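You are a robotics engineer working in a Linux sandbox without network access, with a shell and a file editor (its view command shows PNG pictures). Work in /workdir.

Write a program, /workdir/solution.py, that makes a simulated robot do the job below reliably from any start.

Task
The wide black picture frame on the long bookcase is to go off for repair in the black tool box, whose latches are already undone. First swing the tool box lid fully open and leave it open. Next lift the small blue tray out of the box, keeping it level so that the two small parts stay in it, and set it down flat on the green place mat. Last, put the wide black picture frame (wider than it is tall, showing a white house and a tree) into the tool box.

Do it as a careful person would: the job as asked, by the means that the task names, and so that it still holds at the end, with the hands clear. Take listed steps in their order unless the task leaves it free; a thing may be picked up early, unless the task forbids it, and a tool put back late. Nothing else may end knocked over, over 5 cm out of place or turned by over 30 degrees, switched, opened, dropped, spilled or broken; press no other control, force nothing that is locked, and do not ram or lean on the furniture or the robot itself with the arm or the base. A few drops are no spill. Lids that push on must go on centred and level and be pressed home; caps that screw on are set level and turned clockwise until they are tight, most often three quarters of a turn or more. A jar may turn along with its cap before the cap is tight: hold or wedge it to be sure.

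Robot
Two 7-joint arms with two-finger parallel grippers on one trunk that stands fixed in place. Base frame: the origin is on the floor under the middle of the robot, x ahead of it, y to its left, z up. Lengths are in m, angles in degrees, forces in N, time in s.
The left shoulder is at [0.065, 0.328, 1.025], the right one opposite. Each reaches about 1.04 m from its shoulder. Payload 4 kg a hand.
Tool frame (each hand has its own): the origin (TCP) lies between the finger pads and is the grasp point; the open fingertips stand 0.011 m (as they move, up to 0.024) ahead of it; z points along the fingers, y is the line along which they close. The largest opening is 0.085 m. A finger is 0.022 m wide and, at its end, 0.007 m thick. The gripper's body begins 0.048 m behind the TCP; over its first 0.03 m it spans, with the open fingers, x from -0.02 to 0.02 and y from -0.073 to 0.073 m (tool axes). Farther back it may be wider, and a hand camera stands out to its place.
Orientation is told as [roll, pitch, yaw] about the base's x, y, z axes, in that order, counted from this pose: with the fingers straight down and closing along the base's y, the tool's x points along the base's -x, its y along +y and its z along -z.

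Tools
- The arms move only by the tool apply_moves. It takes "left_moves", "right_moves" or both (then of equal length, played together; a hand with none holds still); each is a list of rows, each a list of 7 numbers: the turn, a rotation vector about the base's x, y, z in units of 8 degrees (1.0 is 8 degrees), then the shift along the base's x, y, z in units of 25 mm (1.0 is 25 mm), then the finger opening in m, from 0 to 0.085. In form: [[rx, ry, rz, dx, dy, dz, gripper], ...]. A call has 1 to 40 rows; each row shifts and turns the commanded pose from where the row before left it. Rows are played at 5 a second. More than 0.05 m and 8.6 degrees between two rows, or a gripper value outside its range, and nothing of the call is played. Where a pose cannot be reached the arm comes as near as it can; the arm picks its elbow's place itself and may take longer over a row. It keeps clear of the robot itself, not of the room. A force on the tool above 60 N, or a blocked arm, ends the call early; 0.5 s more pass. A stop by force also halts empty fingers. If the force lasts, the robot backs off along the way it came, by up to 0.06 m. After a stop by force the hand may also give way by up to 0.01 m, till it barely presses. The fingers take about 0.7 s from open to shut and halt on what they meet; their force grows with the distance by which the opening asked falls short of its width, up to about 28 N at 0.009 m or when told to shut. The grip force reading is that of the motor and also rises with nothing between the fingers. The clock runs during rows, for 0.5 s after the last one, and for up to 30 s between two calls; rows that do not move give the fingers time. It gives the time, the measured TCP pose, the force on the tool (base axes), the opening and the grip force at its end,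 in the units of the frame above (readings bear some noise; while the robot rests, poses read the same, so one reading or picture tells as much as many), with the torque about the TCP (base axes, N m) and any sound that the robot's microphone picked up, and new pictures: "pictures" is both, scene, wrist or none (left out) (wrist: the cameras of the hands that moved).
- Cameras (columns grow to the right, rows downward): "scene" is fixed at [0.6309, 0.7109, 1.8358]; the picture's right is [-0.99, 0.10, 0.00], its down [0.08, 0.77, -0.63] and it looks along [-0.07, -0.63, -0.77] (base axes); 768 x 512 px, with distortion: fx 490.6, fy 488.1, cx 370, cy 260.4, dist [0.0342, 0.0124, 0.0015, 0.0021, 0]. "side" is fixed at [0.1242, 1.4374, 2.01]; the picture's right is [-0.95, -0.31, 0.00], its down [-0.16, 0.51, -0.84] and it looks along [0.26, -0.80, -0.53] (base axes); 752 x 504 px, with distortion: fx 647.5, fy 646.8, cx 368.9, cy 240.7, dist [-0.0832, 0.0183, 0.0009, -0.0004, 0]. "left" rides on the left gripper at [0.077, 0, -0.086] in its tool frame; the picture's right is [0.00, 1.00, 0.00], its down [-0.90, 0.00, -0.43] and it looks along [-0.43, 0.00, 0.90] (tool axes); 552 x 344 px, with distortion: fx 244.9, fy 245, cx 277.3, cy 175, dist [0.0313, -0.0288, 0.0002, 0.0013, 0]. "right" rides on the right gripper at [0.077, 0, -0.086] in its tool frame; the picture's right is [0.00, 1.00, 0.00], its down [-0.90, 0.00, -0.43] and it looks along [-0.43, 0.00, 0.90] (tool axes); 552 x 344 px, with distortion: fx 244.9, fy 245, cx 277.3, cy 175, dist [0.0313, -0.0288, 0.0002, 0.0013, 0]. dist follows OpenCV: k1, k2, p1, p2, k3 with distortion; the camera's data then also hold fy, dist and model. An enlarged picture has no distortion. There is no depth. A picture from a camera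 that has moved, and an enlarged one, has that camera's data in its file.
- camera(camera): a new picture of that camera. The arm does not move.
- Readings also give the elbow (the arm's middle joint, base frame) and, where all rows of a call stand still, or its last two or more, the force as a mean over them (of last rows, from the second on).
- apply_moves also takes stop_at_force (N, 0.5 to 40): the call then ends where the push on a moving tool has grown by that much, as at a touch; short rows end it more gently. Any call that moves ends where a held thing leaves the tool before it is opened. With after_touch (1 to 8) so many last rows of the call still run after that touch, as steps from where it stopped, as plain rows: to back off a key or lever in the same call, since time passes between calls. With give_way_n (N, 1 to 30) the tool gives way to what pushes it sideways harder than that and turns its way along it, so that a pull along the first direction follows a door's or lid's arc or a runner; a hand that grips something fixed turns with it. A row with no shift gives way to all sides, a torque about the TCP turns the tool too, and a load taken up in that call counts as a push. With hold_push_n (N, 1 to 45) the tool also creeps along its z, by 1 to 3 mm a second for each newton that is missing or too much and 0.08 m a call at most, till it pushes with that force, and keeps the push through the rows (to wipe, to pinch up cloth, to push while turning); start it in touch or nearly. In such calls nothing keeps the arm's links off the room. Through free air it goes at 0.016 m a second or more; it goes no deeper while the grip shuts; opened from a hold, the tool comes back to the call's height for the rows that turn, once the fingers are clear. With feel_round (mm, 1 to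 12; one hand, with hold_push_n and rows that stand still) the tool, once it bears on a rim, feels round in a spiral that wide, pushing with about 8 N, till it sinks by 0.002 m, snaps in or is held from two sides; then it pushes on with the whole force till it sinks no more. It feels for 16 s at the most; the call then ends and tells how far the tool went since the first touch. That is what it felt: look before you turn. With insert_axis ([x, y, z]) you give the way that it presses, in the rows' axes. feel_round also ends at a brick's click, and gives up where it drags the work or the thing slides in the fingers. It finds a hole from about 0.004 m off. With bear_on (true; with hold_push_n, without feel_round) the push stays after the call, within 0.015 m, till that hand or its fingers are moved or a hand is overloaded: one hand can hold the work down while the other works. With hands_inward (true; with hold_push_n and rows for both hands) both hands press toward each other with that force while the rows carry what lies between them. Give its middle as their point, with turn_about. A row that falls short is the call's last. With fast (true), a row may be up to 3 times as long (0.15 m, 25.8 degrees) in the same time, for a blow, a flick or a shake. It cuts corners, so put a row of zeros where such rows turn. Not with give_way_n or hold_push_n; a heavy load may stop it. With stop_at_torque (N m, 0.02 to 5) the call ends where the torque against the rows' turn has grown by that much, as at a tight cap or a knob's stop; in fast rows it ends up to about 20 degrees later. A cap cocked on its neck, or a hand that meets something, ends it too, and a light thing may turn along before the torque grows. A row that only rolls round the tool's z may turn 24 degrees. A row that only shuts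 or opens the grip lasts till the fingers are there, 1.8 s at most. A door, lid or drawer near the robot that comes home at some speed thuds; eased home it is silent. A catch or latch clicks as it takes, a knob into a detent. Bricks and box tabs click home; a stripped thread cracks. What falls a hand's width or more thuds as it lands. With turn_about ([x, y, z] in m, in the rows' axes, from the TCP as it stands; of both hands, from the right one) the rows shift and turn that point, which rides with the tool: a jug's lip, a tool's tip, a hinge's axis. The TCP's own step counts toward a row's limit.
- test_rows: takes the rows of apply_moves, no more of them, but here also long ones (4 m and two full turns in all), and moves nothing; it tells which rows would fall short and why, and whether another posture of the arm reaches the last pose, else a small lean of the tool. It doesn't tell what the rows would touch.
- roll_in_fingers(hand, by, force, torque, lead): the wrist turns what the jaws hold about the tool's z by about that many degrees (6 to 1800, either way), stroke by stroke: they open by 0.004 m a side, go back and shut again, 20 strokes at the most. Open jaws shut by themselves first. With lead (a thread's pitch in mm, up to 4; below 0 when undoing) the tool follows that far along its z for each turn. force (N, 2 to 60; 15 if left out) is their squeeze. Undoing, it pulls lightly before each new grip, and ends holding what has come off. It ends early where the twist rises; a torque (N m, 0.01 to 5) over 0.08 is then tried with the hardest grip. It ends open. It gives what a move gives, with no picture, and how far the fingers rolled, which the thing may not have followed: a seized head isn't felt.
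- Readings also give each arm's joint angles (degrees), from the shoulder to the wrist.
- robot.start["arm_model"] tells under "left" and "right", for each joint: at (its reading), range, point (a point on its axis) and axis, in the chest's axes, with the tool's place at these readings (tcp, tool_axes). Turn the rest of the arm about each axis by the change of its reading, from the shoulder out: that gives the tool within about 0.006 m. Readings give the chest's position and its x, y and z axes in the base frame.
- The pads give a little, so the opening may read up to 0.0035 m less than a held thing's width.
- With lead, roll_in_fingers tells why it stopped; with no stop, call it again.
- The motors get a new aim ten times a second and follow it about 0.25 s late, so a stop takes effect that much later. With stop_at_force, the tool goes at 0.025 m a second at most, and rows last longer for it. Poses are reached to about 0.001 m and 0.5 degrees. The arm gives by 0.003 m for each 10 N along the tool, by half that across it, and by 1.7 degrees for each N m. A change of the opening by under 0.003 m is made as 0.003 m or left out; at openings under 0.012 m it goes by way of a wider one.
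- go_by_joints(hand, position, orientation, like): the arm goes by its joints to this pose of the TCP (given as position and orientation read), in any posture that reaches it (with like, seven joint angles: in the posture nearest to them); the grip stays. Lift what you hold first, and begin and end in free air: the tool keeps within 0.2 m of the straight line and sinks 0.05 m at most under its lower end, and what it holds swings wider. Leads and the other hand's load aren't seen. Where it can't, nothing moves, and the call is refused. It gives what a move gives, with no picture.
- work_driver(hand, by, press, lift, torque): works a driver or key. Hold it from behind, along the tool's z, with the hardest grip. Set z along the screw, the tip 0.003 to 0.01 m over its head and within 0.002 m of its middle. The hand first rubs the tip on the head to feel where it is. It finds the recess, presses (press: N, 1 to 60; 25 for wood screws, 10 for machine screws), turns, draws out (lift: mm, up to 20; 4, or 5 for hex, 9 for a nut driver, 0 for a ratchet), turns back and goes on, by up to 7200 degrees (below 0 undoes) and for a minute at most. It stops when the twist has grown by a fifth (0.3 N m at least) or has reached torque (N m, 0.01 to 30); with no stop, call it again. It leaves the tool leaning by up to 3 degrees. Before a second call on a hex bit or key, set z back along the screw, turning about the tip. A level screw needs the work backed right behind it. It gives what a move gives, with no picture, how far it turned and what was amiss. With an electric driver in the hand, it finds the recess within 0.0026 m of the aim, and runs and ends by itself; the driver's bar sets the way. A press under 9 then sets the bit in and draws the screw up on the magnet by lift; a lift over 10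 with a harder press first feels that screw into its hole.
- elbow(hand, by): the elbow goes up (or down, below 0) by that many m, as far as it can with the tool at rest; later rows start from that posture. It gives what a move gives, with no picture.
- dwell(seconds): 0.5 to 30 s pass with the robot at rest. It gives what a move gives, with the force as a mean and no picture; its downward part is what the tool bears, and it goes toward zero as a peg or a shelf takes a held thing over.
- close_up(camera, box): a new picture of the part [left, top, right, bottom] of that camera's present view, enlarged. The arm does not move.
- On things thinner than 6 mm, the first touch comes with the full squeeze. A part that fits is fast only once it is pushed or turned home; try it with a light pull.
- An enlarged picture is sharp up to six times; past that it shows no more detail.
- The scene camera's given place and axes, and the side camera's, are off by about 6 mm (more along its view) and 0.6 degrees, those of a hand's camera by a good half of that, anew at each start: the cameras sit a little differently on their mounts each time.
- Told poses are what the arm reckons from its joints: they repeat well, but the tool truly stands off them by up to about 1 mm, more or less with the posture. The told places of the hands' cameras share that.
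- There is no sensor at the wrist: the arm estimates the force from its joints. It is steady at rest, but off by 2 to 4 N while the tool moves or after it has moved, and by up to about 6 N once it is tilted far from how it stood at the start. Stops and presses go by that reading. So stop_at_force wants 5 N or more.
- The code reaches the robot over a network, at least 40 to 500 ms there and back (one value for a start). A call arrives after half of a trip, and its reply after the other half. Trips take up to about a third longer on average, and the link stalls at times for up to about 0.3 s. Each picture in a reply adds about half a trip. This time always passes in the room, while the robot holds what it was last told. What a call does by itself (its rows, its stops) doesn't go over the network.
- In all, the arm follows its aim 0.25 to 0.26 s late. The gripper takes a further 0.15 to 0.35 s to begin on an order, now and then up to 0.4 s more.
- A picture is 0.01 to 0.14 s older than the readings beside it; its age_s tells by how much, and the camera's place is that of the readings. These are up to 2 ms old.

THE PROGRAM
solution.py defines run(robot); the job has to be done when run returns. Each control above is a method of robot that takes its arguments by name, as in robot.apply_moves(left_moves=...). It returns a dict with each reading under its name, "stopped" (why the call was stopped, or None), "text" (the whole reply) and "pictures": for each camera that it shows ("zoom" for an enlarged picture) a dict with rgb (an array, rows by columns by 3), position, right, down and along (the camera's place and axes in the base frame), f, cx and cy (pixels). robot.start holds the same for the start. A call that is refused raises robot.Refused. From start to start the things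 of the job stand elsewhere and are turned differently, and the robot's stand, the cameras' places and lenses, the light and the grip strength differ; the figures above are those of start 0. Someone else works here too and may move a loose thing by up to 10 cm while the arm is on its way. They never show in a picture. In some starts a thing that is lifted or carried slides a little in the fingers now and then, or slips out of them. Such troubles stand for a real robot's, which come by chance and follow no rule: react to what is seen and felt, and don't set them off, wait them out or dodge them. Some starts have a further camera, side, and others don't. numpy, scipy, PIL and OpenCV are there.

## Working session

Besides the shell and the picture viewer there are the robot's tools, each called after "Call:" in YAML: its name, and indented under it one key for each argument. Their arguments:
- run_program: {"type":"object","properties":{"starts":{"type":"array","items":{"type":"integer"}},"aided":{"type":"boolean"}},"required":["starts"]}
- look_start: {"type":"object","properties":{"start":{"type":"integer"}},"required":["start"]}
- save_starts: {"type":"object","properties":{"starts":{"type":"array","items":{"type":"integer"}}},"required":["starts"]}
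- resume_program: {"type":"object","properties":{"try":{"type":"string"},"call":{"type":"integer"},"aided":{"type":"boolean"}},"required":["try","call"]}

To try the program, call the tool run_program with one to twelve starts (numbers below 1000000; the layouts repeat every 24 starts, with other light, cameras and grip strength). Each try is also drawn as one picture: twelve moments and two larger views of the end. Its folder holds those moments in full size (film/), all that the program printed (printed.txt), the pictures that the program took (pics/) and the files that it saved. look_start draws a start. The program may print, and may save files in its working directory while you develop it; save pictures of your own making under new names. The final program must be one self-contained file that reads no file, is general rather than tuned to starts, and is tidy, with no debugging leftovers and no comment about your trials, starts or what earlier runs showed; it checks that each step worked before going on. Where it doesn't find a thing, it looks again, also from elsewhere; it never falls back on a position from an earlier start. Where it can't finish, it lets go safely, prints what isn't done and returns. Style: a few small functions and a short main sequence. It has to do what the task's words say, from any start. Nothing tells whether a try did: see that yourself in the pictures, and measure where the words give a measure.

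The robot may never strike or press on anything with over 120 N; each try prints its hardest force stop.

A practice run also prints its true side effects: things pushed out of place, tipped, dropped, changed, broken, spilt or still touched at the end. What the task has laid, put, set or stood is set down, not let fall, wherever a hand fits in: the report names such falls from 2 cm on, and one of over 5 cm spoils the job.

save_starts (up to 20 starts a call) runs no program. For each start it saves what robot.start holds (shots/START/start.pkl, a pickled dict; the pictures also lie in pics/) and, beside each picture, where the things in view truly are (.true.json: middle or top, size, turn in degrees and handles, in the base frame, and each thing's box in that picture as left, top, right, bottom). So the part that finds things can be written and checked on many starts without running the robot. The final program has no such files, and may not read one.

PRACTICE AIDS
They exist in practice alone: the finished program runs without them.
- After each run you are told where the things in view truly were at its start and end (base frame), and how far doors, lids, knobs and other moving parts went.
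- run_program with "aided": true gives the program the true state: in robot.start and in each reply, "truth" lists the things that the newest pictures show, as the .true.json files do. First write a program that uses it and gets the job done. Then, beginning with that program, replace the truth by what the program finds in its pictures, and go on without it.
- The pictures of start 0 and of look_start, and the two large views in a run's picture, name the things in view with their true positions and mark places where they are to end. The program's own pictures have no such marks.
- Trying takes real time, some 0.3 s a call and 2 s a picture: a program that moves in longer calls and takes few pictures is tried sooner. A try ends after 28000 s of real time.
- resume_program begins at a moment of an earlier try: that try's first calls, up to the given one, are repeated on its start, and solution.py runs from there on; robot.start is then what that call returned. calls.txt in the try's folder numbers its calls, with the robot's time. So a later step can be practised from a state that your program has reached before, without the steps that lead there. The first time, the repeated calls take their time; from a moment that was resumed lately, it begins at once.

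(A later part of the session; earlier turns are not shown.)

```bash
cd /workdir; for s in 134; do echo == $s; awk '/\* parts/{n++} n>=3' runs/024_start$s/log.txt | cut -c1-230 | grep -v ' test ' | head -150; done
```

```text
== 134
 * parts [[0.0, -18.0], [-2.0, 22.0]]
 * lid 100.0 100.0
 * frame at [ 685. -337.  930.] yaw -176.8 posture 0 ERR [ 2.4 -2.9  0.   0.2] match 0.44 8.5s
  #96 l t189 n5 p[ 374.9  163.5 1261.3] o[ -1  52 152] F[ 0.5 -0.6  1.6] op85.1 q[ 16 -28  -5 108  -8  49   8]   
  #97 look [('tool box ', [0.846, 0.01, 1.153], 100.0), ('label dis', [0.676, 0.323, 0.943], 0), ('picture f', [0.683, -0.334, 1.002], 0)]
  #98 l t192 n5 p[ 537.5   83.  1209.8] o[  0  36 153] F[-0.9 -2.1  0.2] op85.1 q[ 16   6 -13  81   2  57  -2]   
  #99 look [('tool box ', [0.846, 0.01, 1.153], 100.0), ('label dis', [0.676, 0.323, 0.943], 0), ('picture f', [0.683, -0.334, 1.002], 0)]
 * frame at [746. 175. 938.] yaw 174.5 posture 1 ERR [ 63.4 508.6   8.1  -8.5] match 0.21 8.7s
  #100 l t204 n6 p[ 509.6   97.3 1254.4] o[  0  36 153] F[-0.5  0.2 -0.2] op85.1 q[ 15   3 -13  77   1  65  -1]   
  #101 l t205 n4 p[ 376.1  165.6 1258.7] o[  0  52 153] F[ 0.8 -1.7 -0.7] op84.7 q[ 15 -28  -5 108 -10  48   9]   
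  #102 l t206 n1 p[ 376.2  165.5 1259.4] o[  0  52 153] F[ 0.8 -1.6 -0.8] op85.1 q[ 15 -28  -5 108 -10  48   9]   
  #103 l t208 n0 p[ 415.   328.7 1259.7] o[  0  52 180] F[ 0.7 -1.9  2.7] op85.1 q[ -1 -28   0 108  -1  48   1]   
  #104 l t209 n2 p[ 406.   249.4 1260.8] o[  0  52 168] F[-0.9 -0.4  1.2] op85.1 q[  6 -28  -3 108  -5  48   4]   
  #106 l t218 n8 p[ 672.4  206.7 1122.3] o[  0  60 174] F[-0.8 -2.6  1.2] op54.8 q[ -1  13 -20 108  91  13 -93]   
  #107 look [('tool box ', [0.846, 0.01, 1.153], 100.0), ('label dis', [0.676, 0.323, 0.943], 0), ('picture f', [0.683, -0.334, 1.002], 0)]
 * confirm frame at [754. 183. 938.] yaw 168.4 posture 1 ERR [ 70.8 517.4   8.1 -14.6] match -0.05 moved 11 mm 6 deg
stow_frame: the frame is not where it was
  #111 l t223 n6 p[ 624.1  211.9 1150.7] o[  0  60 174] F[-0.3 -0.5  0.6] op55.2 q[ -5   5 -23 112  70  12 -75]   
  #112 l t226 n7 p[ 407.4  256.1 1259. ] o[  0  52 169] F[ 0.1 -0.3  0.3] op55.2 q[ 12 -28   0 109   1  47  -1]   
  #113 l t228 n1 p[ 407.6  256.2 1259.1] o[  0  52 169] F[ 0.1 -0.4  0.3] op85.1 q[ 12 -28   0 109   1  47  -1]   
  #114 l t229 n0 p[ 415.   327.8 1259.7] o[  0  52 180] F[ 0.8 -2.7  1.1] op84.7 q[  0 -28   0 108   0  48   0]   
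  #115 look [('tool box ', [0.846, 0.01, 1.153], 100.0), ('label dis', [0.676, 0.323, 0.943], 0), ('picture f', [0.683, -0.334, 1.002], 0)]
 * lid 102.0 100.0
 * frame at [ 685. -337.  930.] yaw -176.8 posture 0 ERR [ 2.3 -2.9  0.   0.2] match 0.45 8.1s
  #123 l t245 n5 p[ 375.4  164.7 1260.3] o[  0  52 153] F[0.5 0.1 0.7] op85.1 q[ 16 -28  -5 107  -9  49   8]   
  #124 look [('tool box ', [0.846, 0.01, 1.153], 100.0), ('label dis', [0.676, 0.323, 0.943], 0), ('picture f', [0.683, -0.334, 1.002], 0)]
  #125 l t247 n5 p[ 537.4   81.1 1208.9] o[  0  36 153] F[ 0.7 -0.1  1.1] op84.7 q[ 15   6 -14  81   4  57  -3]   
  #126 look [('tool box ', [0.846, 0.01, 1.153], 100.0), ('label dis', [0.676, 0.323, 0.943], 0), ('picture f', [0.683, -0.334, 1.002], 0)]
 * frame at [ 682.  194. 1020.] yaw 168.5 posture 2 ERR [ -1.3 528.3  90.  -14.5] match 0.17 13.3s
  #127 l t263 n6 p[ 508.7   95.9 1254.6] o[  0  36 153] F[-0.8 -1.   1. ] op85.1 q[ 14   2 -14  77   2  64  -2]   
  #128 l t264 n4 p[ 375.2  164.7 1258.8] o[  0  52 153] F[ 0.4 -1.9  0.2] op84.7 q[ 15 -28  -5 108 -11  48  10]   
  #129 l t266 n1 p[ 375.2  164.6 1259.3] o[  0  52 153] F[ 0.1 -2.   0.1] op85.1 q[ 15 -28  -5 108 -11  49  10]   
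  #130 l t267 n0 p[ 414.8  328.3 1260.1] o[   0   52 -180] F[ 0.2 -2.   0.9] op85.1 q[ -2 -28  -1 108  -2  48   1]   
  #131 l t268 n2 p[ 407.2  252.7 1259.7] o[  0  52 168] F[ 1.3 -0.6  1.9] op85.1 q[  5 -28  -3 108  -5  48   5]   
  #133 l t272 n8 p[ 690.5  218.9 1159.4] o[  0  45 169] F[ 0.1 -0.5  1.8] op55.2 q[ 6 16 -4 84 -2 36  3]   
  #134 look [('tool box ', [0.846, 0.01, 1.153], 100.0), ('label dis', [0.676, 0.323, 0.943], 0), ('picture f', [0.683, -0.334, 1.002], 0)]
 * confirm frame at [ 695.  186. 1020.] yaw 173.2 posture 2 ERR [ 11.9 519.9  90.   -9.8] match 0.05 moved 16 mm 5 deg
stow_frame: the frame is not where it was
  #138 l t279 n6 p[ 653.2  226.3 1197. ] o[  0  45 169] F[-0.6 -1.8  1. ] op54.8 q[ 6 10 -4 84 -2 41  4]   
  #139 l t281 n7 p[ 409.2  267.5 1260.4] o[  0  52 170] F[ 0.3 -1.   1.2] op55.2 q[  4 -28  -2 108  -4  48   4]   
  #140 l t282 n1 p[ 409.6  267.4 1260.3] o[  0  52 170] F[ 0.3 -0.9  0.9] op85.1 q[  4 -28  -2 108  -4  48   4]   
  #141 l t284 n0 p[ 415.1  328.7 1259.9] o[   1   52 -180] F[ 0.4 -0.4  0.4] op85.1 q[ -1 -28   0 108  -2  48   2]   
  #142 look [('tool box ', [0.846, 0.01, 1.153], 100.0), ('label dis', [0.676, 0.323, 0.943], 0), ('picture f', [0.683, -0.334, 1.002], 0)]
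 * lid 100.0 100.0
 * frame at [ 685. -337.  930.] yaw -176.8 posture 0 ERR [ 2.3 -2.9  0.   0.2] match 0.44 9.2s
  #150 l t300 n5 p[ 375.4  163.1 1260.2] o[  0  52 153] F[-0.2 -1.7  0.8] op85.1 q[ 14 -28  -6 108 -10  48   9]   
  #151 look [('tool box ', [0.846, 0.01, 1.153], 100.0), ('label dis', [0.676, 0.323, 0.943], 0), ('picture f', [0.683, -0.334, 1.002], 0)]
  #152 l t303 n5 p[ 536.6   82.9 1210.6] o[  0  36 153] F[ 0.8 -1.9  0.1] op85.1 q[ 13   6 -16  81   4  57  -3]   
  #153 look [('tool box ', [0.846, 0.01, 1.153], 100.0), ('label dis', [0.676, 0.323, 0.943], 0), ('picture f', [0.683, -0.334, 1.002], 0)]
 * frame at [745. 175. 938.] yaw 174.8 posture 1 ERR [ 62.5 508.6   8.1  -8.2] match 0.20 13.5s
  #154 l t320 n6 p[ 508.6   96.6 1254.4] o[  0  36 153] F[ 0.2 -0.3  1.8] op85.1 q[ 12   2 -16  77   2  64  -2]   
  #155 l t322 n4 p[ 375.2  164.6 1259.8] o[  0  52 153] F[ 0.6 -3.1  0. ] op84.7 q[ 13 -28  -6 108 -12  49  12]   
  #156 l t323 n1 p[ 375.4  164.4 1259.8] o[  0  52 153] F[ 0.3 -2.3  0.5] op85.1 q[ 13 -28  -6 108 -12  49  11]   
  #157 l t324 n0 p[ 415.1  328.1 1259.7] o[   0   52 -180] F[ 1.7 -2.5  0. ] op85.1 q[ -3 -28  -1 108  -3  48   2]   
  #158 l t326 n2 p[ 405.9  249.8 1260.1] o[  0  52 167] F[-1.2 -0.5 -0.1] op85.1 q[  4 -28  -3 108  -7  48   6]   
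  #160 l t333 n8 p[ 670.8  206.8 1122.8] o[  0  60 175] F[-1.1 -0.5  2.1] op55.2 q[ -2  13 -22 108  91  14 -94]   
  #161 look [('tool box ', [0.846, 0.01, 1.153], 100.0), ('label dis', [0.676, 0.323, 0.943], 0), ('picture f', [0.683, -0.334, 1.002], 0)]
 * confirm frame at [751. 182. 938.] yaw 170.1 posture 1 ERR [ 68.1 516.4   8.1 -12.9] match -0.10 moved 10 mm 5 deg
  #166 l t341 n1 p[ 669.7  206.7 1122. ] o[  0  60 175] F[-0.4 -0.6  2.5] op55.2 q[ -2  13 -22 108  92  15 -95]   
  #167 l t345 n8 p[ 747.9  199.9 1078.1] o[  0  60 174] F[-1.6 -1.5  1.2] op54.8 q[  -1   26  -22   99  107   17 -105] {'stop_at_force': 12.0}  
  #168 look [('tool box ', [0.846, 0.01, 1.153], 100.0), ('label dis', [0.676, 0.323, 0.943], 0), ('picture f', [0.683, -0.334, 1.002], 0)]
 * confirm frame at [735. 181. 938.] yaw 175.7 posture 1 ERR [ 51.6 515.1   8.1  -7.3] match -0.08 moved 13 mm 1 deg
  #169 l t347 n1 p[ 747.8  200.  1078.2] o[  0  60 174] F[-1.5 -1.3  1.1] op54.8 q[  -1   26  -22   99  107   17 -106]   
  #170 l t349 n3 p[ 747.8  200.  1078.2] o[  0  60 174] F[-1.4 -1.4  1.3] op0.0 q[  -1   26  -22   99  107   17 -106] {'pictures': 'wrist'}  
      held [('label dis', [-72.0, 123.0, -135.0], 0)]
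  #171 l t352 n3 p[ 747.8  200.  1078.2] o[  0  60 174] F[-1.3 -1.5  1. ] op55.7 q[  -1   26  -22   99  107   17 -106]   
stow_frame: the frame was missed
  #172 l t354 n6 p[ 700.1  204.1 1107.5] o[  0  60 174] F[ 1.1 -2.4  1. ] op55.7 q[  -2   18  -22  105   99   15 -100]   
  #173 l t358 n9 p[ 408.4  259.3 1259. ] o[  0  52 170] F[ 0.6 -1.7  0. ] op55.7 q[ -6 -28  -7 108 -14  49  13]   
  #174 l t359 n1 p[ 408.8  259.5 1258.9] o[  0  52 170] F[ 0.4 -1.8  0.1] op85.1 q[ -6 -28  -7 108 -14  49  13]   
  #175 l t361 n0 p[ 414.6  328.6 1260.3] o[   0   52 -180] F[ 0.4 -0.5  2.1] op85.1 q[  0 -28   0 108   0  48   0]   
  #176 look [('tool box ', [0.846, 0.01, 1.153], 100.0), ('label dis', [0.676, 0.323, 0.943], 0), ('picture f', [0.683, -0.334, 1.002], 0)]
 * lid 102.0 100.0
 * frame at [ 686. -337.  930.] yaw -176.5 posture 0 ERR [ 3.3 -2.9  0.   0.5] match 0.45 8.5s
  #184 l t376 n5 p[ 375.8  163.8 1259.9] o[  0  52 153] F[ 0.1 -0.1  1.1] op85.1 q[ 16 -28  -5 108  -9  48   8]   
  #185 look [('tool box ', [0.846, 0.01, 1.153], 100.0), ('label dis', [0.676, 0.323, 0.943], 0), ('picture f', [0.683, -0.334, 1.002], 0)]
  #186 l t379 n5 p[ 537.7   80.5 1208.2] o[  0  36 153] F[-0.5 -2.1  0.2] op85.1 q[ 15   6 -14  81   4  57  -3]   
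  #187 look [('tool box ', [0.846, 0.01, 1.153], 100.0), ('label dis', [0.676, 0.323, 0.943], 0), ('picture f', [0.683, -0.334, 1.002], 0)]
 * frame at [751. 175. 938.] yaw -179.2 posture 1 ERR [ 68.3 509.4   8.1  -2.2] match 0.21 11.1s
  #188 l t392 n6 p[ 508.4   95.5 1253.9] o[  0  36 153] F[ 0.3 -0.8  1. ] op85.1 q[ 14   2 -14  77   2  65  -2]   
  #189 l t394 n4 p[ 375.6  164.3 1259.2] o[  0  52 153] F[ 1.1 -2.7  1.2] op85.1 q[ 14 -28  -5 108 -11  49  11]   
  #190 l t395 n1 p[ 376.1  164.1 1259.1] o[  0  52 153] F[ 1.  -2.4  0.9] op85.1 q[ 14 -28  -5 108 -11  49  11]   
  #191 l t397 n0 p[ 415.2  328.6 1259.7] o[   0   52 -180] F[ 1.6 -1.8  1.8] op85.1 q[ -2 -28   0 108  -2  48   2]   
  #192 l t398 n2 p[ 405.8  250.  1260.1] o[ -1  52 167] F[0.8 0.9 1.4] op85.1 q[  5 -28  -4 108  -5  48   5]   
  #194 l t404 n8 p[ 648.5  199.2 1123.1] o[   1   60 -179] F[ 2.3 -1.5  0.4] op55.2 q[-18  16 -50 109  93  33 -98]   
  #195 look [('tool box ', [0.846, 0.01, 1.153], 100.0), ('label dis', [0.676, 0.323, 0.943], 0), ('picture f', [0.683, -0.334, 1.002], 0)]
 * confirm frame at [765. 178. 938.] yaw 179.6 posture 1 ERR [ 81.9 511.8   8.1  -3.4] match 0.15 moved 14 mm 1 deg
  #200 l t413 n1 p[ 648.2  200.2 1121.9] o[   0   60 -179] F[ 1.9 -1.5 -0.4] op55.2 q[ -17   17  -50  109   94   34 -100]   
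  #201 l t417 n8 p[ 726.   199.6 1078.6] o[   0   60 -179] F[-0.8 -0.8  1. ] op55.2 q[ -12   30  -45  101  104   37 -102] {'stop_at_force': 12.0}  
  #202 look [('tool box ', [0.846, 0.01, 1.153], 100.0), ('label dis', [0.676, 0.323, 0.943], 0), ('picture f', [0.683, -0.334, 1.002], 0)]
 * confirm frame at [749. 232. 938.] yaw -164.0 posture 1 ERR [ 66.  565.6   8.1  13. ] match 0.15 moved 56 mm 15 deg
  #203 l t420 n1 p[ 726.4  200.7 1077.5] o[   0   60 -179] F[-1.2 -0.8  1.1] op55.2 q[ -12   30  -45  101  104   36 -102]   
  #204 l t422 n3 p[ 725.9  200.7 1077.6] o[   0   60 -179] F[-0.4 -1.   0.4] op0.0 q[ -12   30  -45  101  104   36 -102] {'pictures': 'wrist'}  
      held [('label dis', [-50.0, 122.0, -135.0], 0)]
  #205 l t424 n3 p[ 726.   200.7 1077.7] o[   0   60 -179] F[-0.5 -0.9  0.6] op55.7 q[ -12   30  -45  101  104   36 -102]   
stow_frame: the frame was missed
  #206 l t426 n6 p[ 678.4  199.8 1106.7] o[   0   60 -179] F[ 1.  -0.5  1. ] op55.7 q[ -14   22  -47  106   98   35 -101]   
  #207 l t430 n8 p[ 407.2  255.9 1260.5] o[  0  52 168] F[ 0.7 -1.4  0.6] op55.7 q[ -1 -28  -5 108 -11  49  11]   
  #208 l t432 n1 p[ 407.   256.  1260.3] o[  0  52 168] F[ 0.6 -1.6  1.2] op85.1 q[ -1 -28  -5 108 -11  49  11]   
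  #209 l t433 n0 p[ 415.2  327.7 1259.8] o[  0  52 180] F[ 1.7 -0.4 -0.1] op85.1 q[  0 -28   0 108   0  48   0]   
  #210 look [('tool box ', [0.846, 0.01, 1.153], 100.0), ('label dis', [0.676, 0.323, 0.943], 0), ('picture f', [0.683, -0.334, 1.002], 0)]
 * lid 100.0 100.0
 * frame at [ 686. -337.  930.] yaw -176.5 posture 0 ERR [ 3.3 -2.9  0.   0.5] match 0.45 7.6s
  #218 l t448 n5 p[ 374.5  164.3 1259.6] o[  0  52 153] F[-0.1  0.1  0.5] op85.1 q[ 16 -28  -5 108  -9  48   8]   
  #219 look [('tool box ', [0.846, 0.01, 1.153], 100.0), ('label dis', [0.676, 0.323, 0.943], 0), ('picture f', [0.683, -0.334, 1.002], 0)]
  #220 l t451 n5 p[ 537.3   82.4 1211. ] o[  0  36 153] F[ 0.8 -1.9  0.6] op85.1 q[ 15   6 -14  80   3  58  -2]   
  #221 look [('tool box ', [0.846, 0.01, 1.153], 100.0), ('label dis', [0.676, 0.323, 0.943], 0), ('picture f', [0.683, -0.334, 1.002], 0)]
 * frame at [ 757.  170. 1020.] yaw 145.8 posture 3 ERR [ 73.8 504.4  90.  -37.2] match 0.08 15.7s
  #222 l t470 n6 p[ 509.3   96.9 1254.9] o[  0  36 153] F[ 0.7 -2.4  1.2] op85.1 q[ 15   3 -14  76   1  65  -1]   
  #223 l t472 n4 p[ 375.7  164.7 1260.1] o[  0  52 153] F[-0.1 -1.6  0.8] op85.1 q[ 15 -28  -5 108 -10  49  10]   
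  #224 l t472 n1 p[ 376.   164.6 1260.3] o[  0  52 153] F[-0.6 -0.9  0.9] op85.1 q[ 15 -28  -5 108 -10  49  10]   
  #225 l t474 n0 p[ 415.3  329.1 1259.5] o[   0   52 -180] F[ 0.2 -0.4  1.1] op85.1 q[ -1 -28   0 108  -1  48   2]   
  #226 look [('tool box ', [0.846, 0.01, 1.153], 100.0), ('label dis', [0.676, 0.323, 0.943], 0), ('picture f', [0.683, -0.334, 1.002], 0)]
 * frame at [ 685. -337.  930.] yaw -177.0 posture 0 ERR [ 2.2 -2.9  0.   0. ] match 0.44 42.8s
  #230 r t507 n1 p[ 414.5 -332.6 1260. ] o[  0  52 179] F[-0.8  1.8 -1. ] op85.1 q[ -1 -28   0 108   0  48   0]   
  #232 r t510 n7 p[ 623.8 -356.4 1123.5] o[-17  44 171] F[-1.5 -0.3  0.6] op55.2 q[  8   8  25 102 -44  36  42]   
  #233 look [('tool box ', [0.846, 0.01, 1.153], 100.0), ('label dis', [0.676, 0.323, 0.943], 0), ('picture f', [0.683, -0.334, 1.002], 0)]
 * confirm frame at [ 687. -335.  930.] yaw -176.5 posture 0 ERR [ 4.2 -1.   0.   0.5] match 0.86 moved 3 mm 0 deg
  #238 r t516 n1 p[ 623.8 -353.6 1123.2] o[-17  44 172] F[-1.5 -0.5 -0.2] op55.2 q[  8   8  25 102 -45  37  42]   
  #239 r t520 n8 p[ 686.8 -337.4 1062. ] o[-17  44 172] F[-1.9 -0.6  0.1] op55.2 q[  5  19  19  99 -56  30  51] {'stop_at_force': 12.0}  
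  #240 look [('tool box ', [0.846, 0.01, 1.153], 100.0), ('label dis', [0.676, 0.323, 0.943], 0), ('picture f', [0.683, -0.334, 1.002], 0)]
 * confirm frame at [ 682. -336.  930.] yaw -176.3 posture 0 ERR [-0.5 -1.9  0.   0.7] match 0.94 moved 5 mm 0 deg
  #241 r t522 n1 p[ 687.5 -336.4 1061. ] o[-17  44 172] F[-1.6 -0.3  0.3] op55.2 q[  5  20  19  99 -56  31  52]   
  #242 r t524 n3 p[ 687.3 -336.8 1061.3] o[-17  43 172] F[-1.   0.1 -1.2] op12.8 q[  5  20  20  99 -56  31  51] {'pictures': 'wrist'}  
      held [('picture f', [-4.0, 3.0, -59.0], 0)]
  #243 r t530 n27 p[ 682.1  -51.3 1223. ] o[ -17   44 -132] F[-2.3 -1.3 -1.2] op12.8 q[ 10  36  10  41 -49  84  48] {'pictures': 'wrist'}  
      held [('picture f', [-5.0, -2.0, -60.0], 1)]
  #244 r t536 n11 p[ 680.1  -52.8 1095.4] o[ -17   44 -132] F[-1.1  0.3 -1.3] op12.8 q[ 12  36   9  65 -52  68  66] {'stop_at_force': 5.0, 'pictures': 'wrist'}  
      held [('picture f', [-4.0, -2.0, -59.0], 0)]
  #245 r t541 n19 p[ 682.7  -52.9 1065.4] o[ -16   44 -132] F[-0.8 -0.9  2. ] op12.8 q[ 11  37   8  69 -53  64  69] {'stop_at_force': 5.0, 'pictures': 'wrist'} stopped in row 18 (right hand): the force on the tool changed by as mu
      held [('picture f', [-5.0, -3.0, -59.0], 0)]
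  #246 r t543 n3 p[ 682.6  -52.8 1065.4] o[ -16   44 -132] F[-1.2 -0.8  1.5] op54.8 q[ 11  37   8  69 -53  64  70]   
  #247 r t545 n6 p[ 668.9  -90.4 1106.3] o[ -16   44 -132] F[-0.6  0.8 -0.6] op54.8 q[  8  33   9  68 -52  70  68]   
  #248 r t548 n9 p[ 390.8 -198.6 1260.9] o[   0   52 -159] F[ 0.  -0.8 -0.2] op54.8 q[  3 -28  -7 108 -15  49  14]   
  #249 r t550 n1 p[ 391.1 -198.7 1260.6] o[   0   52 -159] F[-0.1 -0.6 -0.3] op85.1 q[  3 -28  -7 108 -15  49  14]   
  #250 r t551 n0 p[ 414.9 -328.3 1260.5] o[   0   52 -180] F[-0.6  2.  -0.8] op85.1 q[  0 -28   0 108   0  48   0]   
  #251 l t553 n5 p[ 375.4  163.1 1260.4] o[ -1  52 153] F[-0.5 -1.5  0.1] op85.1 q[ 14 -28  -6 108 -10  48   9]   
  #252 look [('tool box ', [0.846, 0.01, 1.153], 100.0), ('label dis', [0.676, 0.323, 0.943], 0), ('picture f', [0.679, -0.056, 1.006], 0)]
  #253 l t556 n5 p[ 536.4   81.9 1210.9] o[  0  36 153] F[ 1.3 -1.2  0.3] op85.1 q[ 14   6 -16  81   3  57  -2]   
  #254 look [('tool box ', [0.846, 0.01, 1.153], 100.0), ('label dis', [0.676, 0.323, 0.943], 0), ('picture f', [0.679, -0.056, 1.006], 0)]
 * frame at [678. -57. 934.] yaw -120.0 posture 0 ERR [-0.7 -1.2  0.   0. ] match 0.45 10.3s
  #255 l t570 n6 p[ 508.6   96.9 1253.7] o[  0  36 153] F[-1.  -0.8  0.1] op85.1 q[ 13   2 -16  77   1  65  -1]   
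  #256 l t571 n4 p[ 375.5  164.7 1260.9] o[  0  52 153] F[ 0.2 -1.4  0.1] op85.1 q[ 13 -28  -6 108 -12  48  12]   
  #257 l t572 n1 p[ 376.4  164.7 1260.7] o[  0  52 153] F[ 0.3 -1.5  0.2] op85.1 q[ 13 -28  -6 108 -12  49  12]   
  #258 l t574 n0 p[ 415.3  328.9 1259.1] o[  0  52 180] F[ 1.1 -2.4  0.7] op85.1 q[ -4 -28  -2 108  -3  48   3]   
Done.
```

View /workdir/runs/024_start134/film.png

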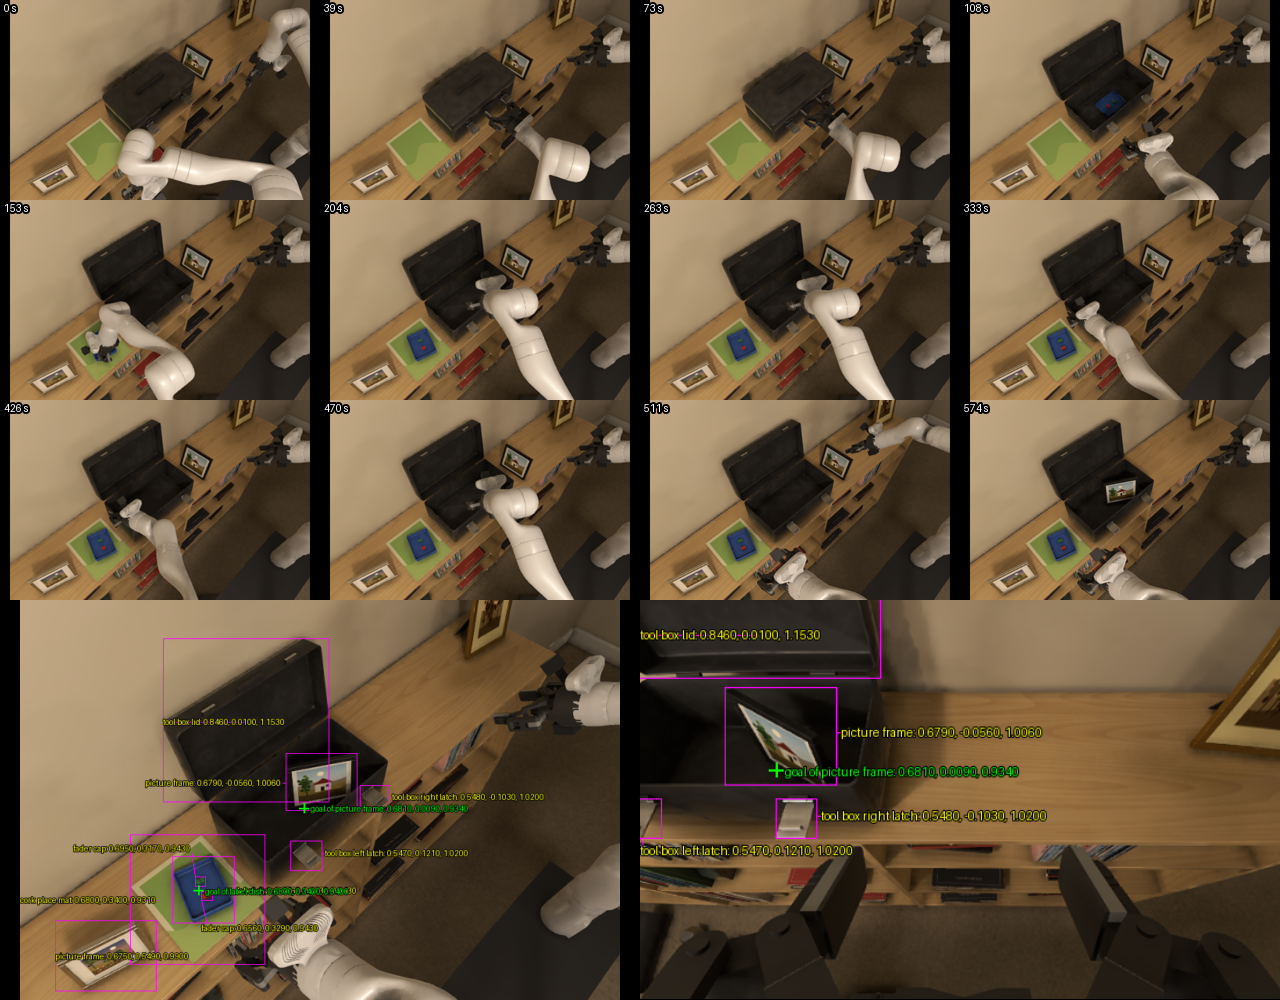

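```bash
cd /workdir; for s in 135 136 137 140 145 147 149 151 152 154 156; do echo == $s; grep -E '^ \* (frame|confirm (frame|box))|^[a-z_]+:|^Done|^Not' runs/024_start$s/log.txt | cut -c1-170; done
```

```text
== 135
 * confirm box at [629.  60. 930.] yaw 0.7 ERR [-0.7  0.   0.   0.7] match 0.75 moved 5 mm 1 deg
 * frame at [ 577. -340.  930.] yaw 164.0 posture 0 ERR [-3.4  2.3  0.   0. ] match 0.63 8.4s
 * confirm frame at [ 577. -340.  930.] yaw 163.5 posture 0 ERR [-3.5  2.3  0.  -0.5] match 0.91 moved 0 mm 0 deg
 * confirm frame at [ 581. -341.  930.] yaw 163.8 posture 0 ERR [ 0.7  1.4  0.  -0.2] match 0.99 moved 4 mm 0 deg
stow_frame: the right hand did not get there (stopped in row 10 (right hand): the held thing left the tool; the commanded pose is now the measured one)
 * frame at [ 657. -337.  930.] yaw 154.0 posture 0 ERR [20.8  5.3  3.  -3. ] match 0.61 7.9s
 * confirm frame at [ 641. -328.  930.] yaw 156.6 posture 0 ERR [ 4.7 14.1  3.  -0.4] match 0.91 moved 18 mm 3 deg
 * confirm frame at [ 642. -327.  930.] yaw 156.3 posture 0 ERR [ 6.  14.6  3.  -0.7] match 0.99 moved 1 mm 0 deg
 * frame at [643.  12. 934.] yaw -119.0 posture 0 ERR [ 9.5 -2.7  0.   1. ] match 0.49 10.2s
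Done.
== 136
 * confirm box at [681.  12. 930.] yaw 1.2 ERR [1.5 2.1 0.  1.2] match 0.74 moved 1 mm 1 deg
 * frame at [ 812. -282.  930.] yaw 113.5 posture 0 ERR [ 8.   9.5  0.  -8.5] match 0.87 9.7s
 * confirm frame at [ 810. -282.  930.] yaw 114.2 posture 0 ERR [ 6.2  8.9  0.  -7.8] match 0.86 moved 2 mm 1 deg
 * confirm frame at [ 823. -280.  930.] yaw 105.3 posture 0 ERR [ 19.   11.3   0.  -16.7] match 0.63 moved 13 mm 9 deg
 * frame at [688. -40. 934.] yaw -120.3 posture 0 ERR [ 3.9  0.1  0.  -0.3] match 0.52 11.4s
Done.
== 137
 * confirm box at [632.  61. 930.] yaw -0.0 ERR [ 2.   1.4  0.  -0. ] match 0.79 moved 1 mm 0 deg
 * frame at [ 555. -324.  930.] yaw 130.5 posture 0 ERR [-3.9 -2.7  0.  -0.5] match 0.71 7.9s
 * confirm frame at [ 555. -320.  930.] yaw 130.7 posture 0 ERR [-4.3  0.5  0.  -0.3] match 0.85 moved 3 mm 0 deg
 * confirm frame at [ 554. -320.  930.] yaw 130.5 posture 0 ERR [-4.8  1.   0.  -0.5] match 0.97 moved 1 mm 0 deg
 * frame at [ 675.   63. 1020.] yaw -119.7 posture 3 ERR [42.5 60.6 86.   0.2] match 0.48 8.7s
Done.
== 140
 * confirm box at [ 397. -586.  930.] yaw -42.9 ERR [ -91.5 -111.5    0.     2.1] match 0.35 moved 144 mm 2 deg
open_lid: the tool box is not where it was
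 * confirm box at [ 394. -592.  930.] yaw -40.3 ERR [ -93.8 -118.1    0.     4.7] match 0.37 moved 151 mm 5 deg
 * frame at [ 202. -822.  930.] yaw -52.0 posture 0 ERR [ 7.9 11.3  0.  -5. ] match 0.50 10.6s
 * frame at [ 645. -395. 1020.] yaw 146.5 posture 2 ERR [ 451.3  438.1   90.  -166.5] match 0.14 12.8s
 * confirm frame at [ 641. -391. 1020.] yaw 136.4 posture 2 ERR [ 447.2  441.7   90.  -176.6] match 0.12 moved 5 mm 10 deg
stow_frame: the frame is not where it was
 * frame at [ 202. -822.  930.] yaw -51.8 posture 0 ERR [ 7.7 11.2  0.  -4.8] match 0.50 10.3s
 * frame at [ 630. -458. 1020.] yaw 39.0 posture 3 ERR [436.4 375.3  90.   86. ] match 0.18 13.7s
stow_frame: no way to the frame was found
 * frame at [ 203. -819.  930.] yaw -52.3 posture 0 ERR [ 9.5 14.1  0.  -5.3] match 0.50 9.0s
 * frame at [ 630. -457. 1020.] yaw 38.7 posture 3 ERR [436.3 376.   90.   85.8] match 0.17 11.1s
stow_frame: no way to the frame was found
 * frame at [ 203. -819.  930.] yaw -52.3 posture 0 ERR [ 9.5 14.1  0.  -5.3] match 0.50 7.7s
 * frame at [ 671. -417. 1020.] yaw 45.0 posture 2 ERR [477.4 415.8  90.   92. ] match 0.10 10.0s
 * frame at [ 204. -820.  930.] yaw -52.5 posture 0 ERR [10.1 13.2  0.  -5.5] match 0.50 38.9s
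 * confirm frame at [ 193. -834.  930.] yaw -47.6 posture 0 ERR [-0.6 -1.4  0.  -0.6] match 0.90 moved 18 mm 5 deg
 * confirm frame at [ 193. -834.  930.] yaw -47.3 posture 0 ERR [-0.6 -1.4  0.  -0.3] match 0.98 moved 0 mm 0 deg
 * frame at [ 508. -451.  934.] yaw 43.5 posture 0 ERR [ 1.8 -0.3  0.  -1.5] match 0.17 9.2s
Done.
== 145
 * confirm box at [681.  17. 930.] yaw -3.0 ERR [ 1.  7.  0. -3.] match 0.75 moved 10 mm 4 deg
 * frame at [ 658. -318.  930.] yaw 70.8 posture 0 ERR [-2.5  3.9  0.  -0.2] match 0.79 10.1s
 * confirm frame at [ 659. -318.  930.] yaw 71.0 posture 0 ERR [-2.1  4.3  0.  -0. ] match 0.79 moved 1 mm 0 deg
 * confirm frame at [ 660. -318.  930.] yaw 69.6 posture 0 ERR [-1.1  4.   0.  -1.4] match 0.81 moved 1 mm 1 deg
 * frame at [675. -51. 934.] yaw 73.5 posture 0 ERR [-5.5  1.2  0.   2.5] match 0.18 7.9s
Done.
== 147
 * confirm box at [630.   7. 930.] yaw -0.5 ERR [-0.2 -2.6  0.  -0.5] match 0.65 moved 3 mm 0 deg
 * frame at [ 613. -280.  930.] yaw 145.0 posture 0 ERR [ 5.3  2.8  0.  -1. ] match 0.74 8.5s
 * confirm frame at [ 614. -284.  930.] yaw 145.2 posture 0 ERR [ 5.8 -0.9  0.  -0.8] match 0.87 moved 4 mm 0 deg
 * confirm frame at [ 612. -283.  930.] yaw 145.5 posture 0 ERR [ 4.5  0.   0.  -0.5] match 0.97 moved 2 mm 0 deg
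 * frame at [622. -29. 934.] yaw -121.8 posture 0 ERR [-5.2 -1.9  0.  -0.8] match 0.40 11.5s
Done.
== 149
 * confirm box at [674.   6. 930.] yaw -0.2 ERR [-5.9 -3.9  0.  -0.2] match 0.74 moved 9 mm 2 deg
 * frame at [ 679. -376.  930.] yaw -134.8 posture 0 ERR [-0.1 -3.4  0.  -0.8] match 0.31 7.7s
 * frame at [ 688.  154. 1020.] yaw 26.0 posture 3 ERR [  9.3 527.   90.  160. ] match 0.05 7.6s
 * frame at [ 679. -376.  930.] yaw -134.8 posture 0 ERR [-0.1 -3.4  0.  -0.8] match 0.31 37.1s
 * confirm frame at [ 677. -377.  930.] yaw -133.8 posture 0 ERR [-2.4 -3.8  0.   0.2] match 0.87 moved 2 mm 1 deg
 * confirm frame at [ 677. -376.  930.] yaw -134.3 posture 0 ERR [-2.4 -2.9  0.  -0.3] match 0.95 moved 1 mm 0 deg
 * frame at [691. -56. 934.] yaw -120.8 posture 0 ERR [10.1 -7.8  0.   1.2] match 0.46 8.8s
Done.
== 151
 * confirm box at [632.  13. 930.] yaw -2.1 ERR [ 1.6  3.4  0.  -2.1] match 0.69 moved 1 mm 2 deg
 * frame at [ 541. -390.  930.] yaw 102.8 posture 0 ERR [-1.8 -0.9  0.   0.8] match 0.71 9.7s
 * confirm frame at [ 541. -404.  930.] yaw 102.8 posture 0 ERR [ -1.8 -15.5   0.    0.8] match -0.08 moved 15 mm 0 deg
stow_frame: the frame is not where it was
 * frame at [ 540. -390.  930.] yaw 102.5 posture 0 ERR [-2.6 -1.   0.   0.5] match 0.71 12.0s
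 * confirm frame at [ 544. -393.  930.] yaw 100.4 posture 0 ERR [ 0.6 -4.1  0.  -1.6] match -0.02 moved 4 mm 2 deg
 * confirm frame at [ 541. -390.  930.] yaw 101.1 posture 0 ERR [-1.7 -1.3  0.  -0.9] match 0.90 moved 1 mm 1 deg
 * frame at [630. -11. 934.] yaw 81.3 posture 0 ERR [0.8 5.7 0.  1.2] match 0.18 8.6s
Done.
== 152
 * confirm box at [733.  54. 930.] yaw -0.4 ERR [ 3.  -6.2  0.  -0.4] match 0.76 moved 5 mm 1 deg
 * frame at [ 751. -255.  930.] yaw 136.5 posture 0 ERR [ 4.8 -1.8  0.  -1.5] match 0.81 8.8s
 * confirm frame at [ 748. -259.  930.] yaw 137.0 posture 0 ERR [ 2.1 -5.6  0.  -1. ] match 0.82 moved 5 mm 0 deg
 * confirm frame at [ 748. -259.  930.] yaw 136.7 posture 0 ERR [ 1.6 -5.5  0.  -1.3] match 0.98 moved 0 mm 0 deg
stow_frame: the right hand did not get there (stopped in row 5 (right hand): the held thing left the tool; the commanded pose is now the measured one)
 * frame at [ 764. -259.  930.] yaw 104.0 posture 0 ERR [-34.   40.3 -31.3 -40. ] match 0.56 10.1s
 * confirm frame at [ 782. -224.  930.] yaw 91.8 posture 0 ERR [-15.5  75.4 -31.3 -52.2] match 0.72 moved 40 mm 12 deg
stow_frame: the frame is not where it was
 * frame at [ 764. -258.  930.] yaw 104.8 posture 0 ERR [-34.3  40.9 -31.3 -39.2] match 0.56 11.3s
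 * confirm frame at [ 801. -202.  930.] yaw 68.4 posture 0 ERR [  3.5  97.5 -31.3 -75.6] match 0.78 moved 68 mm 36 deg
 * confirm frame at [ 792. -211.  930.] yaw 82.7 posture 0 ERR [ -6.3  88.4 -31.3 -61.3] match 0.84 moved 55 mm 22 deg
stow_frame: the frame was missed
 * frame at [ 765. -257.  930.] yaw 105.5 posture 0 ERR [-32.8  41.7 -31.3 -38.5] match 0.56 10.3s
 * confirm frame at [ 793. -206.  930.] yaw 80.2 posture 0 ERR [ -5.3  92.9 -31.3 -63.8] match 0.79 moved 58 mm 25 deg
 * confirm frame at [ 792. -208.  930.] yaw 83.2 posture 0 ERR [ -5.8  90.7 -31.3 -60.8] match 0.84 moved 56 mm 22 deg
stow_frame: the frame was missed
 * frame at [ 764. -257.  930.] yaw 101.2 posture 0 ERR [-33.6  41.7 -31.3 -42.8] match 0.56 8.9s
 * confirm frame at [ 784. -264.  930.] yaw 112.0 posture 0 ERR [-13.6  35.4 -31.3 -32. ] match 0.83 moved 21 mm 11 deg
 * confirm frame at [ 762. -239.  930.] yaw 105.5 posture 0 ERR [-36.3  60.5 -31.3 -38.5] match 0.46 moved 34 mm 7 deg
stow_frame: the frame is not where it was
Not done: put the frame in the box
== 154
 * confirm box at [683.  69. 930.] yaw -2.4 ERR [ 2.8  8.8  0.  -2.4] match 0.73 moved 11 mm 2 deg
 * frame at [ 662. -293.  930.] yaw -61.0 posture 0 ERR [1.5 8.8 0.  0. ] match 0.40 6.9s
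 * frame at [751. 224. 938.] yaw 176.8 posture 1 ERR [  90.5  525.6    8.1 -122.2] match 0.20 11.5s
 * confirm frame at [780. 227. 938.] yaw 172.1 posture 1 ERR [ 120.   529.1    8.1 -126.9] match 0.14 moved 30 mm 5 deg
stow_frame: the frame is not where it was
 * frame at [ 662. -293.  930.] yaw -61.0 posture 0 ERR [1.5 8.8 0.  0. ] match 0.41 9.8s
 * frame at [ 733.  219. 1020.] yaw 176.5 posture 3 ERR [  73.5  520.8   90.  -122.5] match 0.01 12.0s
 * frame at [ 662. -293.  930.] yaw -61.0 posture 0 ERR [1.5 8.8 0.  0. ] match 0.40 39.8s
 * confirm frame at [ 662. -299.  930.] yaw -61.2 posture 0 ERR [ 2.5  3.2  0.  -0.2] match 0.88 moved 6 mm 0 deg
 * confirm frame at [ 662. -299.  930.] yaw -61.2 posture 0 ERR [ 1.5  2.7  0.  -0.2] match 0.96 moved 1 mm 0 deg
stow_frame: the right hand did not get there (stopped in row 10 (right hand): the held thing left the tool; the commanded pose is now the measured one)
 * frame at [ 672. -332.  930.] yaw -39.3 posture 0 ERR [-12.8   0.7   3.    1.7] match 0.06 7.5s
 * frame at [750. 223. 938.] yaw 178.0 posture 1 ERR [  64.5  555.6   11.1 -141. ] match 0.20 13.7s
 * confirm frame at [780. 229. 938.] yaw 179.4 posture 1 ERR [  95.1  562.1   11.1 -139.6] match 0.14 moved 31 mm 1 deg
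 * confirm frame at [739. 234. 938.] yaw 174.0 posture 1 ERR [  54.   567.    11.1 -145. ] match 0.20 moved 15 mm 4 deg
stow_frame: the frame was missed
 * frame at [ 672. -332.  930.] yaw -39.3 posture 0 ERR [-12.8   0.7   3.    1.7] match 0.06 7.7s
 * frame at [ 754.  179. 1020.] yaw 83.2 posture 3 ERR [ 69.  511.7  93.  124.2] match 0.09 14.2s
 * frame at [ 693. -312.  934.] yaw -40.0 posture 1 ERR [ 8.3 20.8  7.1  1. ] match 0.29 39.3s
 * confirm frame at [ 696. -317.  934.] yaw -40.7 posture 1 ERR [11.3 15.5  7.1  0.3] match 0.89 moved 6 mm 1 deg
 * confirm frame at [ 695. -318.  934.] yaw -40.9 posture 1 ERR [ 9.9 15.   7.1  0.1] match 0.98 moved 1 mm 0 deg
 * frame at [680.  -3. 934.] yaw 70.5 posture 0 ERR [-1.2 -3.5  0.   0.5] match 0.25 10.8s
Done.
== 156
 * confirm box at [679.  13. 930.] yaw -2.6 ERR [-1.   3.5  0.  -2.6] match 0.69 moved 8 mm 2 deg
 * frame at [ 822. -376.  930.] yaw 106.8 posture 0 ERR [-0.1 -2.7  0.  -0.2] match 0.86 8.0s
 * confirm frame at [ 821. -370.  930.] yaw 106.3 posture 0 ERR [-0.6  3.4  0.  -0.7] match 0.95 moved 6 mm 0 deg
 * confirm frame at [ 831. -372.  930.] yaw 101.6 posture 0 ERR [ 8.6  1.1  0.  -5.4] match 0.87 moved 10 mm 5 deg
 * frame at [703. -61. 938.] yaw -117.5 posture 1 ERR [ 19.1 -12.3   4.1   2.5] match 0.46 10.6s
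Done.
```

View /workdir/runs/024_start152/film.png

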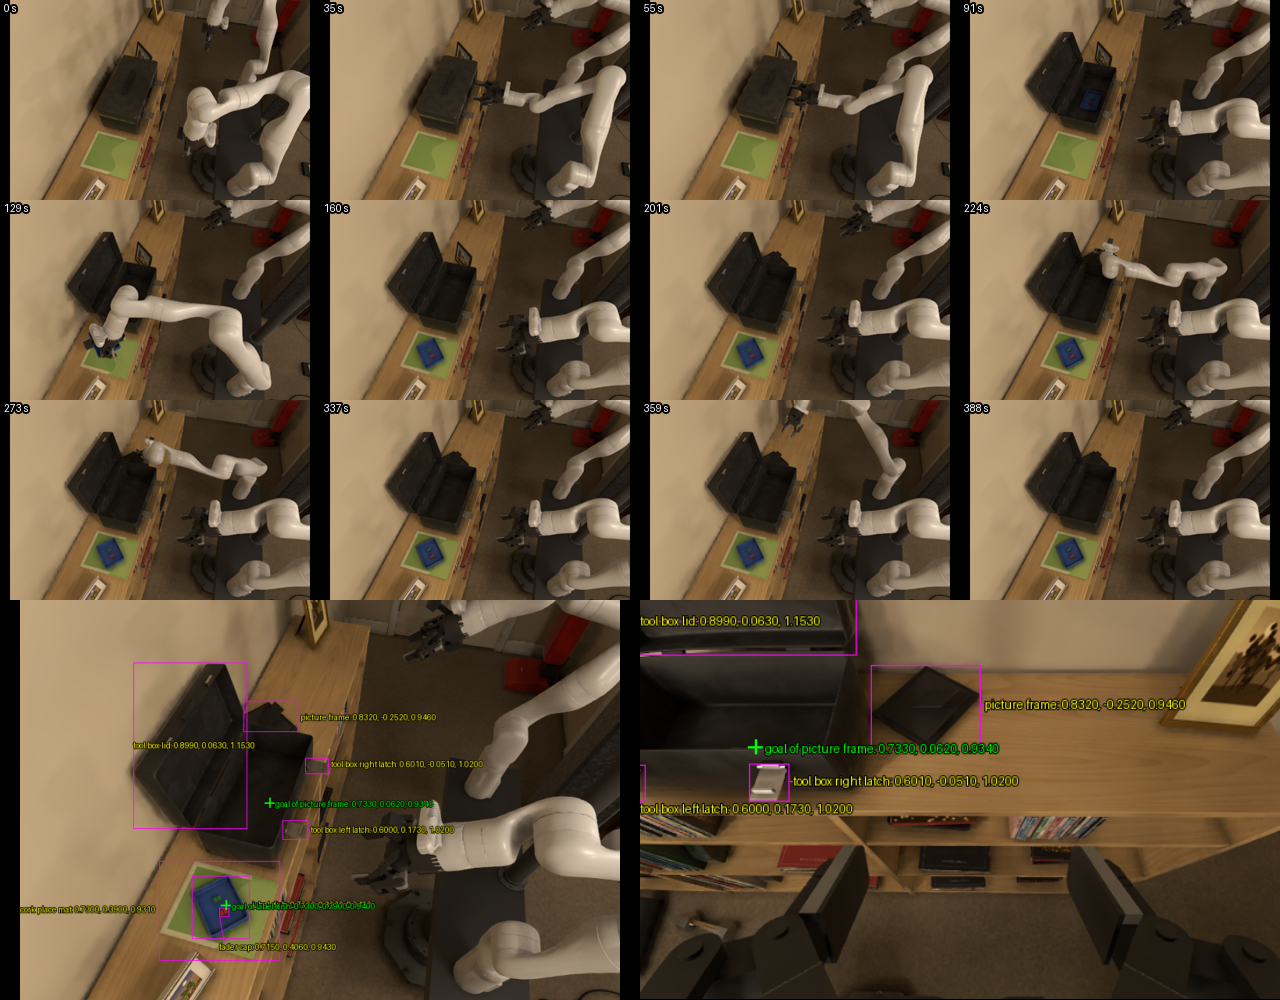

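```bash
cd /workdir; cat dev/off.py; cat tmp/k12.py; ls tmp/*.pkl; ls runs | sed 's/_start.*//' | sort | uniq -c; du -sh runs; df -h . | tail -1
```

```text
"""offline harness: load logs, rebuild views"""
import sys,pickle,time,glob,os
exec(''.join(open(f).read() for f in sorted(glob.glob('/workdir/src/[a-e]_*.py'))))
np.set_printoptions(suppress=True,precision=1,linewidth=220)
def true_poses(things,o=None):
    o={} if o is None else o
    for t in things or []:
        if t['name']=='tool box lid':
            a=heading(t['axis'])-90; o['box']=placed(t['pivot'][0],t['pivot'][1],a)@shift(-0.106); o['lid']=t['now']
        if t['name']=='cork place mat': o['mat']=placed(*t['centre'][:2],t['yaw']+90)
        if t['name']=='label dish': o['tray']=placed(*t['centre'][:2],t['yaw']+90,t['foot_top_z'][0]); o['tray_t']=t
        if t['name']=='picture frame' and abs(t['size'][0]-0.172)<.002: o['frame']=placed(*t['centre'][:2],t['yaw'],t['foot_top_z'][0]) if t['tilt']<60 else placed(*t['centre'][:2],t['yaw'])@shift(0,-0.01)@FACE_DOWN; o['frame_t']=t
    return o
def err(a,b,sym=360):
    d=heading(a[:2,0])-heading(b[:2,0]); return np.r_[(a[:2,3]-b[:2,3])*1000,(d+sym/2)%sym-sym/2]
class Fake:
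    def __init__(s,st): s.start=st
def looks(run):
    """list of dicts: n, pics{name:picture}, arms, truth"""
    L=pickle.load(open(f'{run}/log.pkl','rb')); arms=[Arm(Fake(L[0][2]),h) for h in HANDS]; T=true_poses(L[0][2].get('truth')); out=[]; prev=None
    for n,(name,k,r) in enumerate(L):
        true_poses(r.get('truth'),T)
        if 'left_position' in r:
            for a in arms: a.reading=r
        if name=='camera':
            if prev!='camera' or k['camera'] in out[-1]['pics']: out.append(dict(n=n,pics={},arms=[copy.copy(a) for a in arms],balls=np.vstack([a.balls() for a in arms])))
            out[-1]['pics'].update(r['pictures']); out[-1]['T']=dict(T)
        prev=name
    return out
def views(l,*names): return [View(l['pics'][c],l['balls']) for c in (names or l['pics']) if c in l['pics']]
def undist(p):
    K=np.array([[p['f'],0,p['cx']],[0,p.get('fy',p['f']),p['cy']],[0,0,1.]]); return cv2.undistort(p['rgb'],K,np.array(p.get('dist',np.zeros(5)),float))
def draw(im,v,blocks,col):
    for b in blocks:
        c=apply(inverse(v.pose),corners([b]))
        px=c[:,:2]/np.maximum(c[:,2:],0.005)*v.lens[[0,1],[0,1]]+v.lens[:2,2]
        for i in range(8):
            for j in (1,2,4):
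                if not i&j and c[i,2]>0.02 and c[i|j,2]>0.02: cv2.line(im,tuple((px[i]*16).round().astype(int).tolist()),tuple((px[i|j]*16).round().astype(int).tolist()),col,1,cv2.LINE_AA,4)
def panel(l,c,layer=None,shapes=(),w=552,g=0.7):
    v=View(l['pics'][c],l['balls']); im=(255*(undist(l['pics'][c])/255.)**g).astype(np.uint8)
    if layer is not None: im=np.repeat((127+127*v.maps[layer]*cv2.resize(np.uint8(v.valid),v.maps.shape[:0:-1],interpolation=0)).astype(np.uint8)[...,None],3,2)
    im=np.ascontiguousarray(im)
    for b,col in shapes: draw(im,v,b,col)
    return cv2.resize(im,(w,int(w*0.65)),interpolation=cv2.INTER_AREA)
def save(name,ims,cols):
    ims=list(ims)
    while len(ims)%cols: ims.append(np.zeros_like(ims[0]))
    cv2.imwrite('/workdir/tmp/'+name,np.vstack([np.hstack(ims[i:i+cols]) for i in range(0,len(ims),cols)])[...,::-1])
exec(open('/workdir/dev/off.py').read())
D=pickle.load(open('/workdir/tmp/k7.pkl','rb'))
def show(tag,t,p,m,t0):
    k=[P is posture_of(p) for P in POSTURES].index(True); c=apply(p,np.array([[0,0,0.072]]))[0]
    return '%s ->%d err %s %.2f %.0fs'%(tag,k,((c-t['centre'])*1000).round(),m,time.time()-t0)
for run,arm,L in D[int(sys.argv[1])::2]:
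    box=L[-1]['T']['box']@shift(0.002,-0.002); t=L[-1]['T']['frame_t']; t0=time.time()
    a=show('standing',t,*locate_frame(views(L[0]),box,[STANDING]),t0); t0=time.time()
    print(run[-3:],t['tilt'],a,show('| shelf',t,*locate_frame(views(L[0]),box,POSTURES),t0) if run[-3:] in('126','128','125','131') else '',flush=True)
tmp/boxdata.pkl
tmp/k2.pkl
tmp/k7.pkl
      1 003
      1 004
      1 005
      1 006
      1 007
      1 008
      1 009
      1 010
      6 011
      4 012
     12 013
      4 014
      1 015
      1 016
      1 017
      1 018
      1 019
      1 020
      1 021
     12 022
     12 023
     12 024
5.6G	runs
/dev/vda        252G  7.8G   74G  10% /
```

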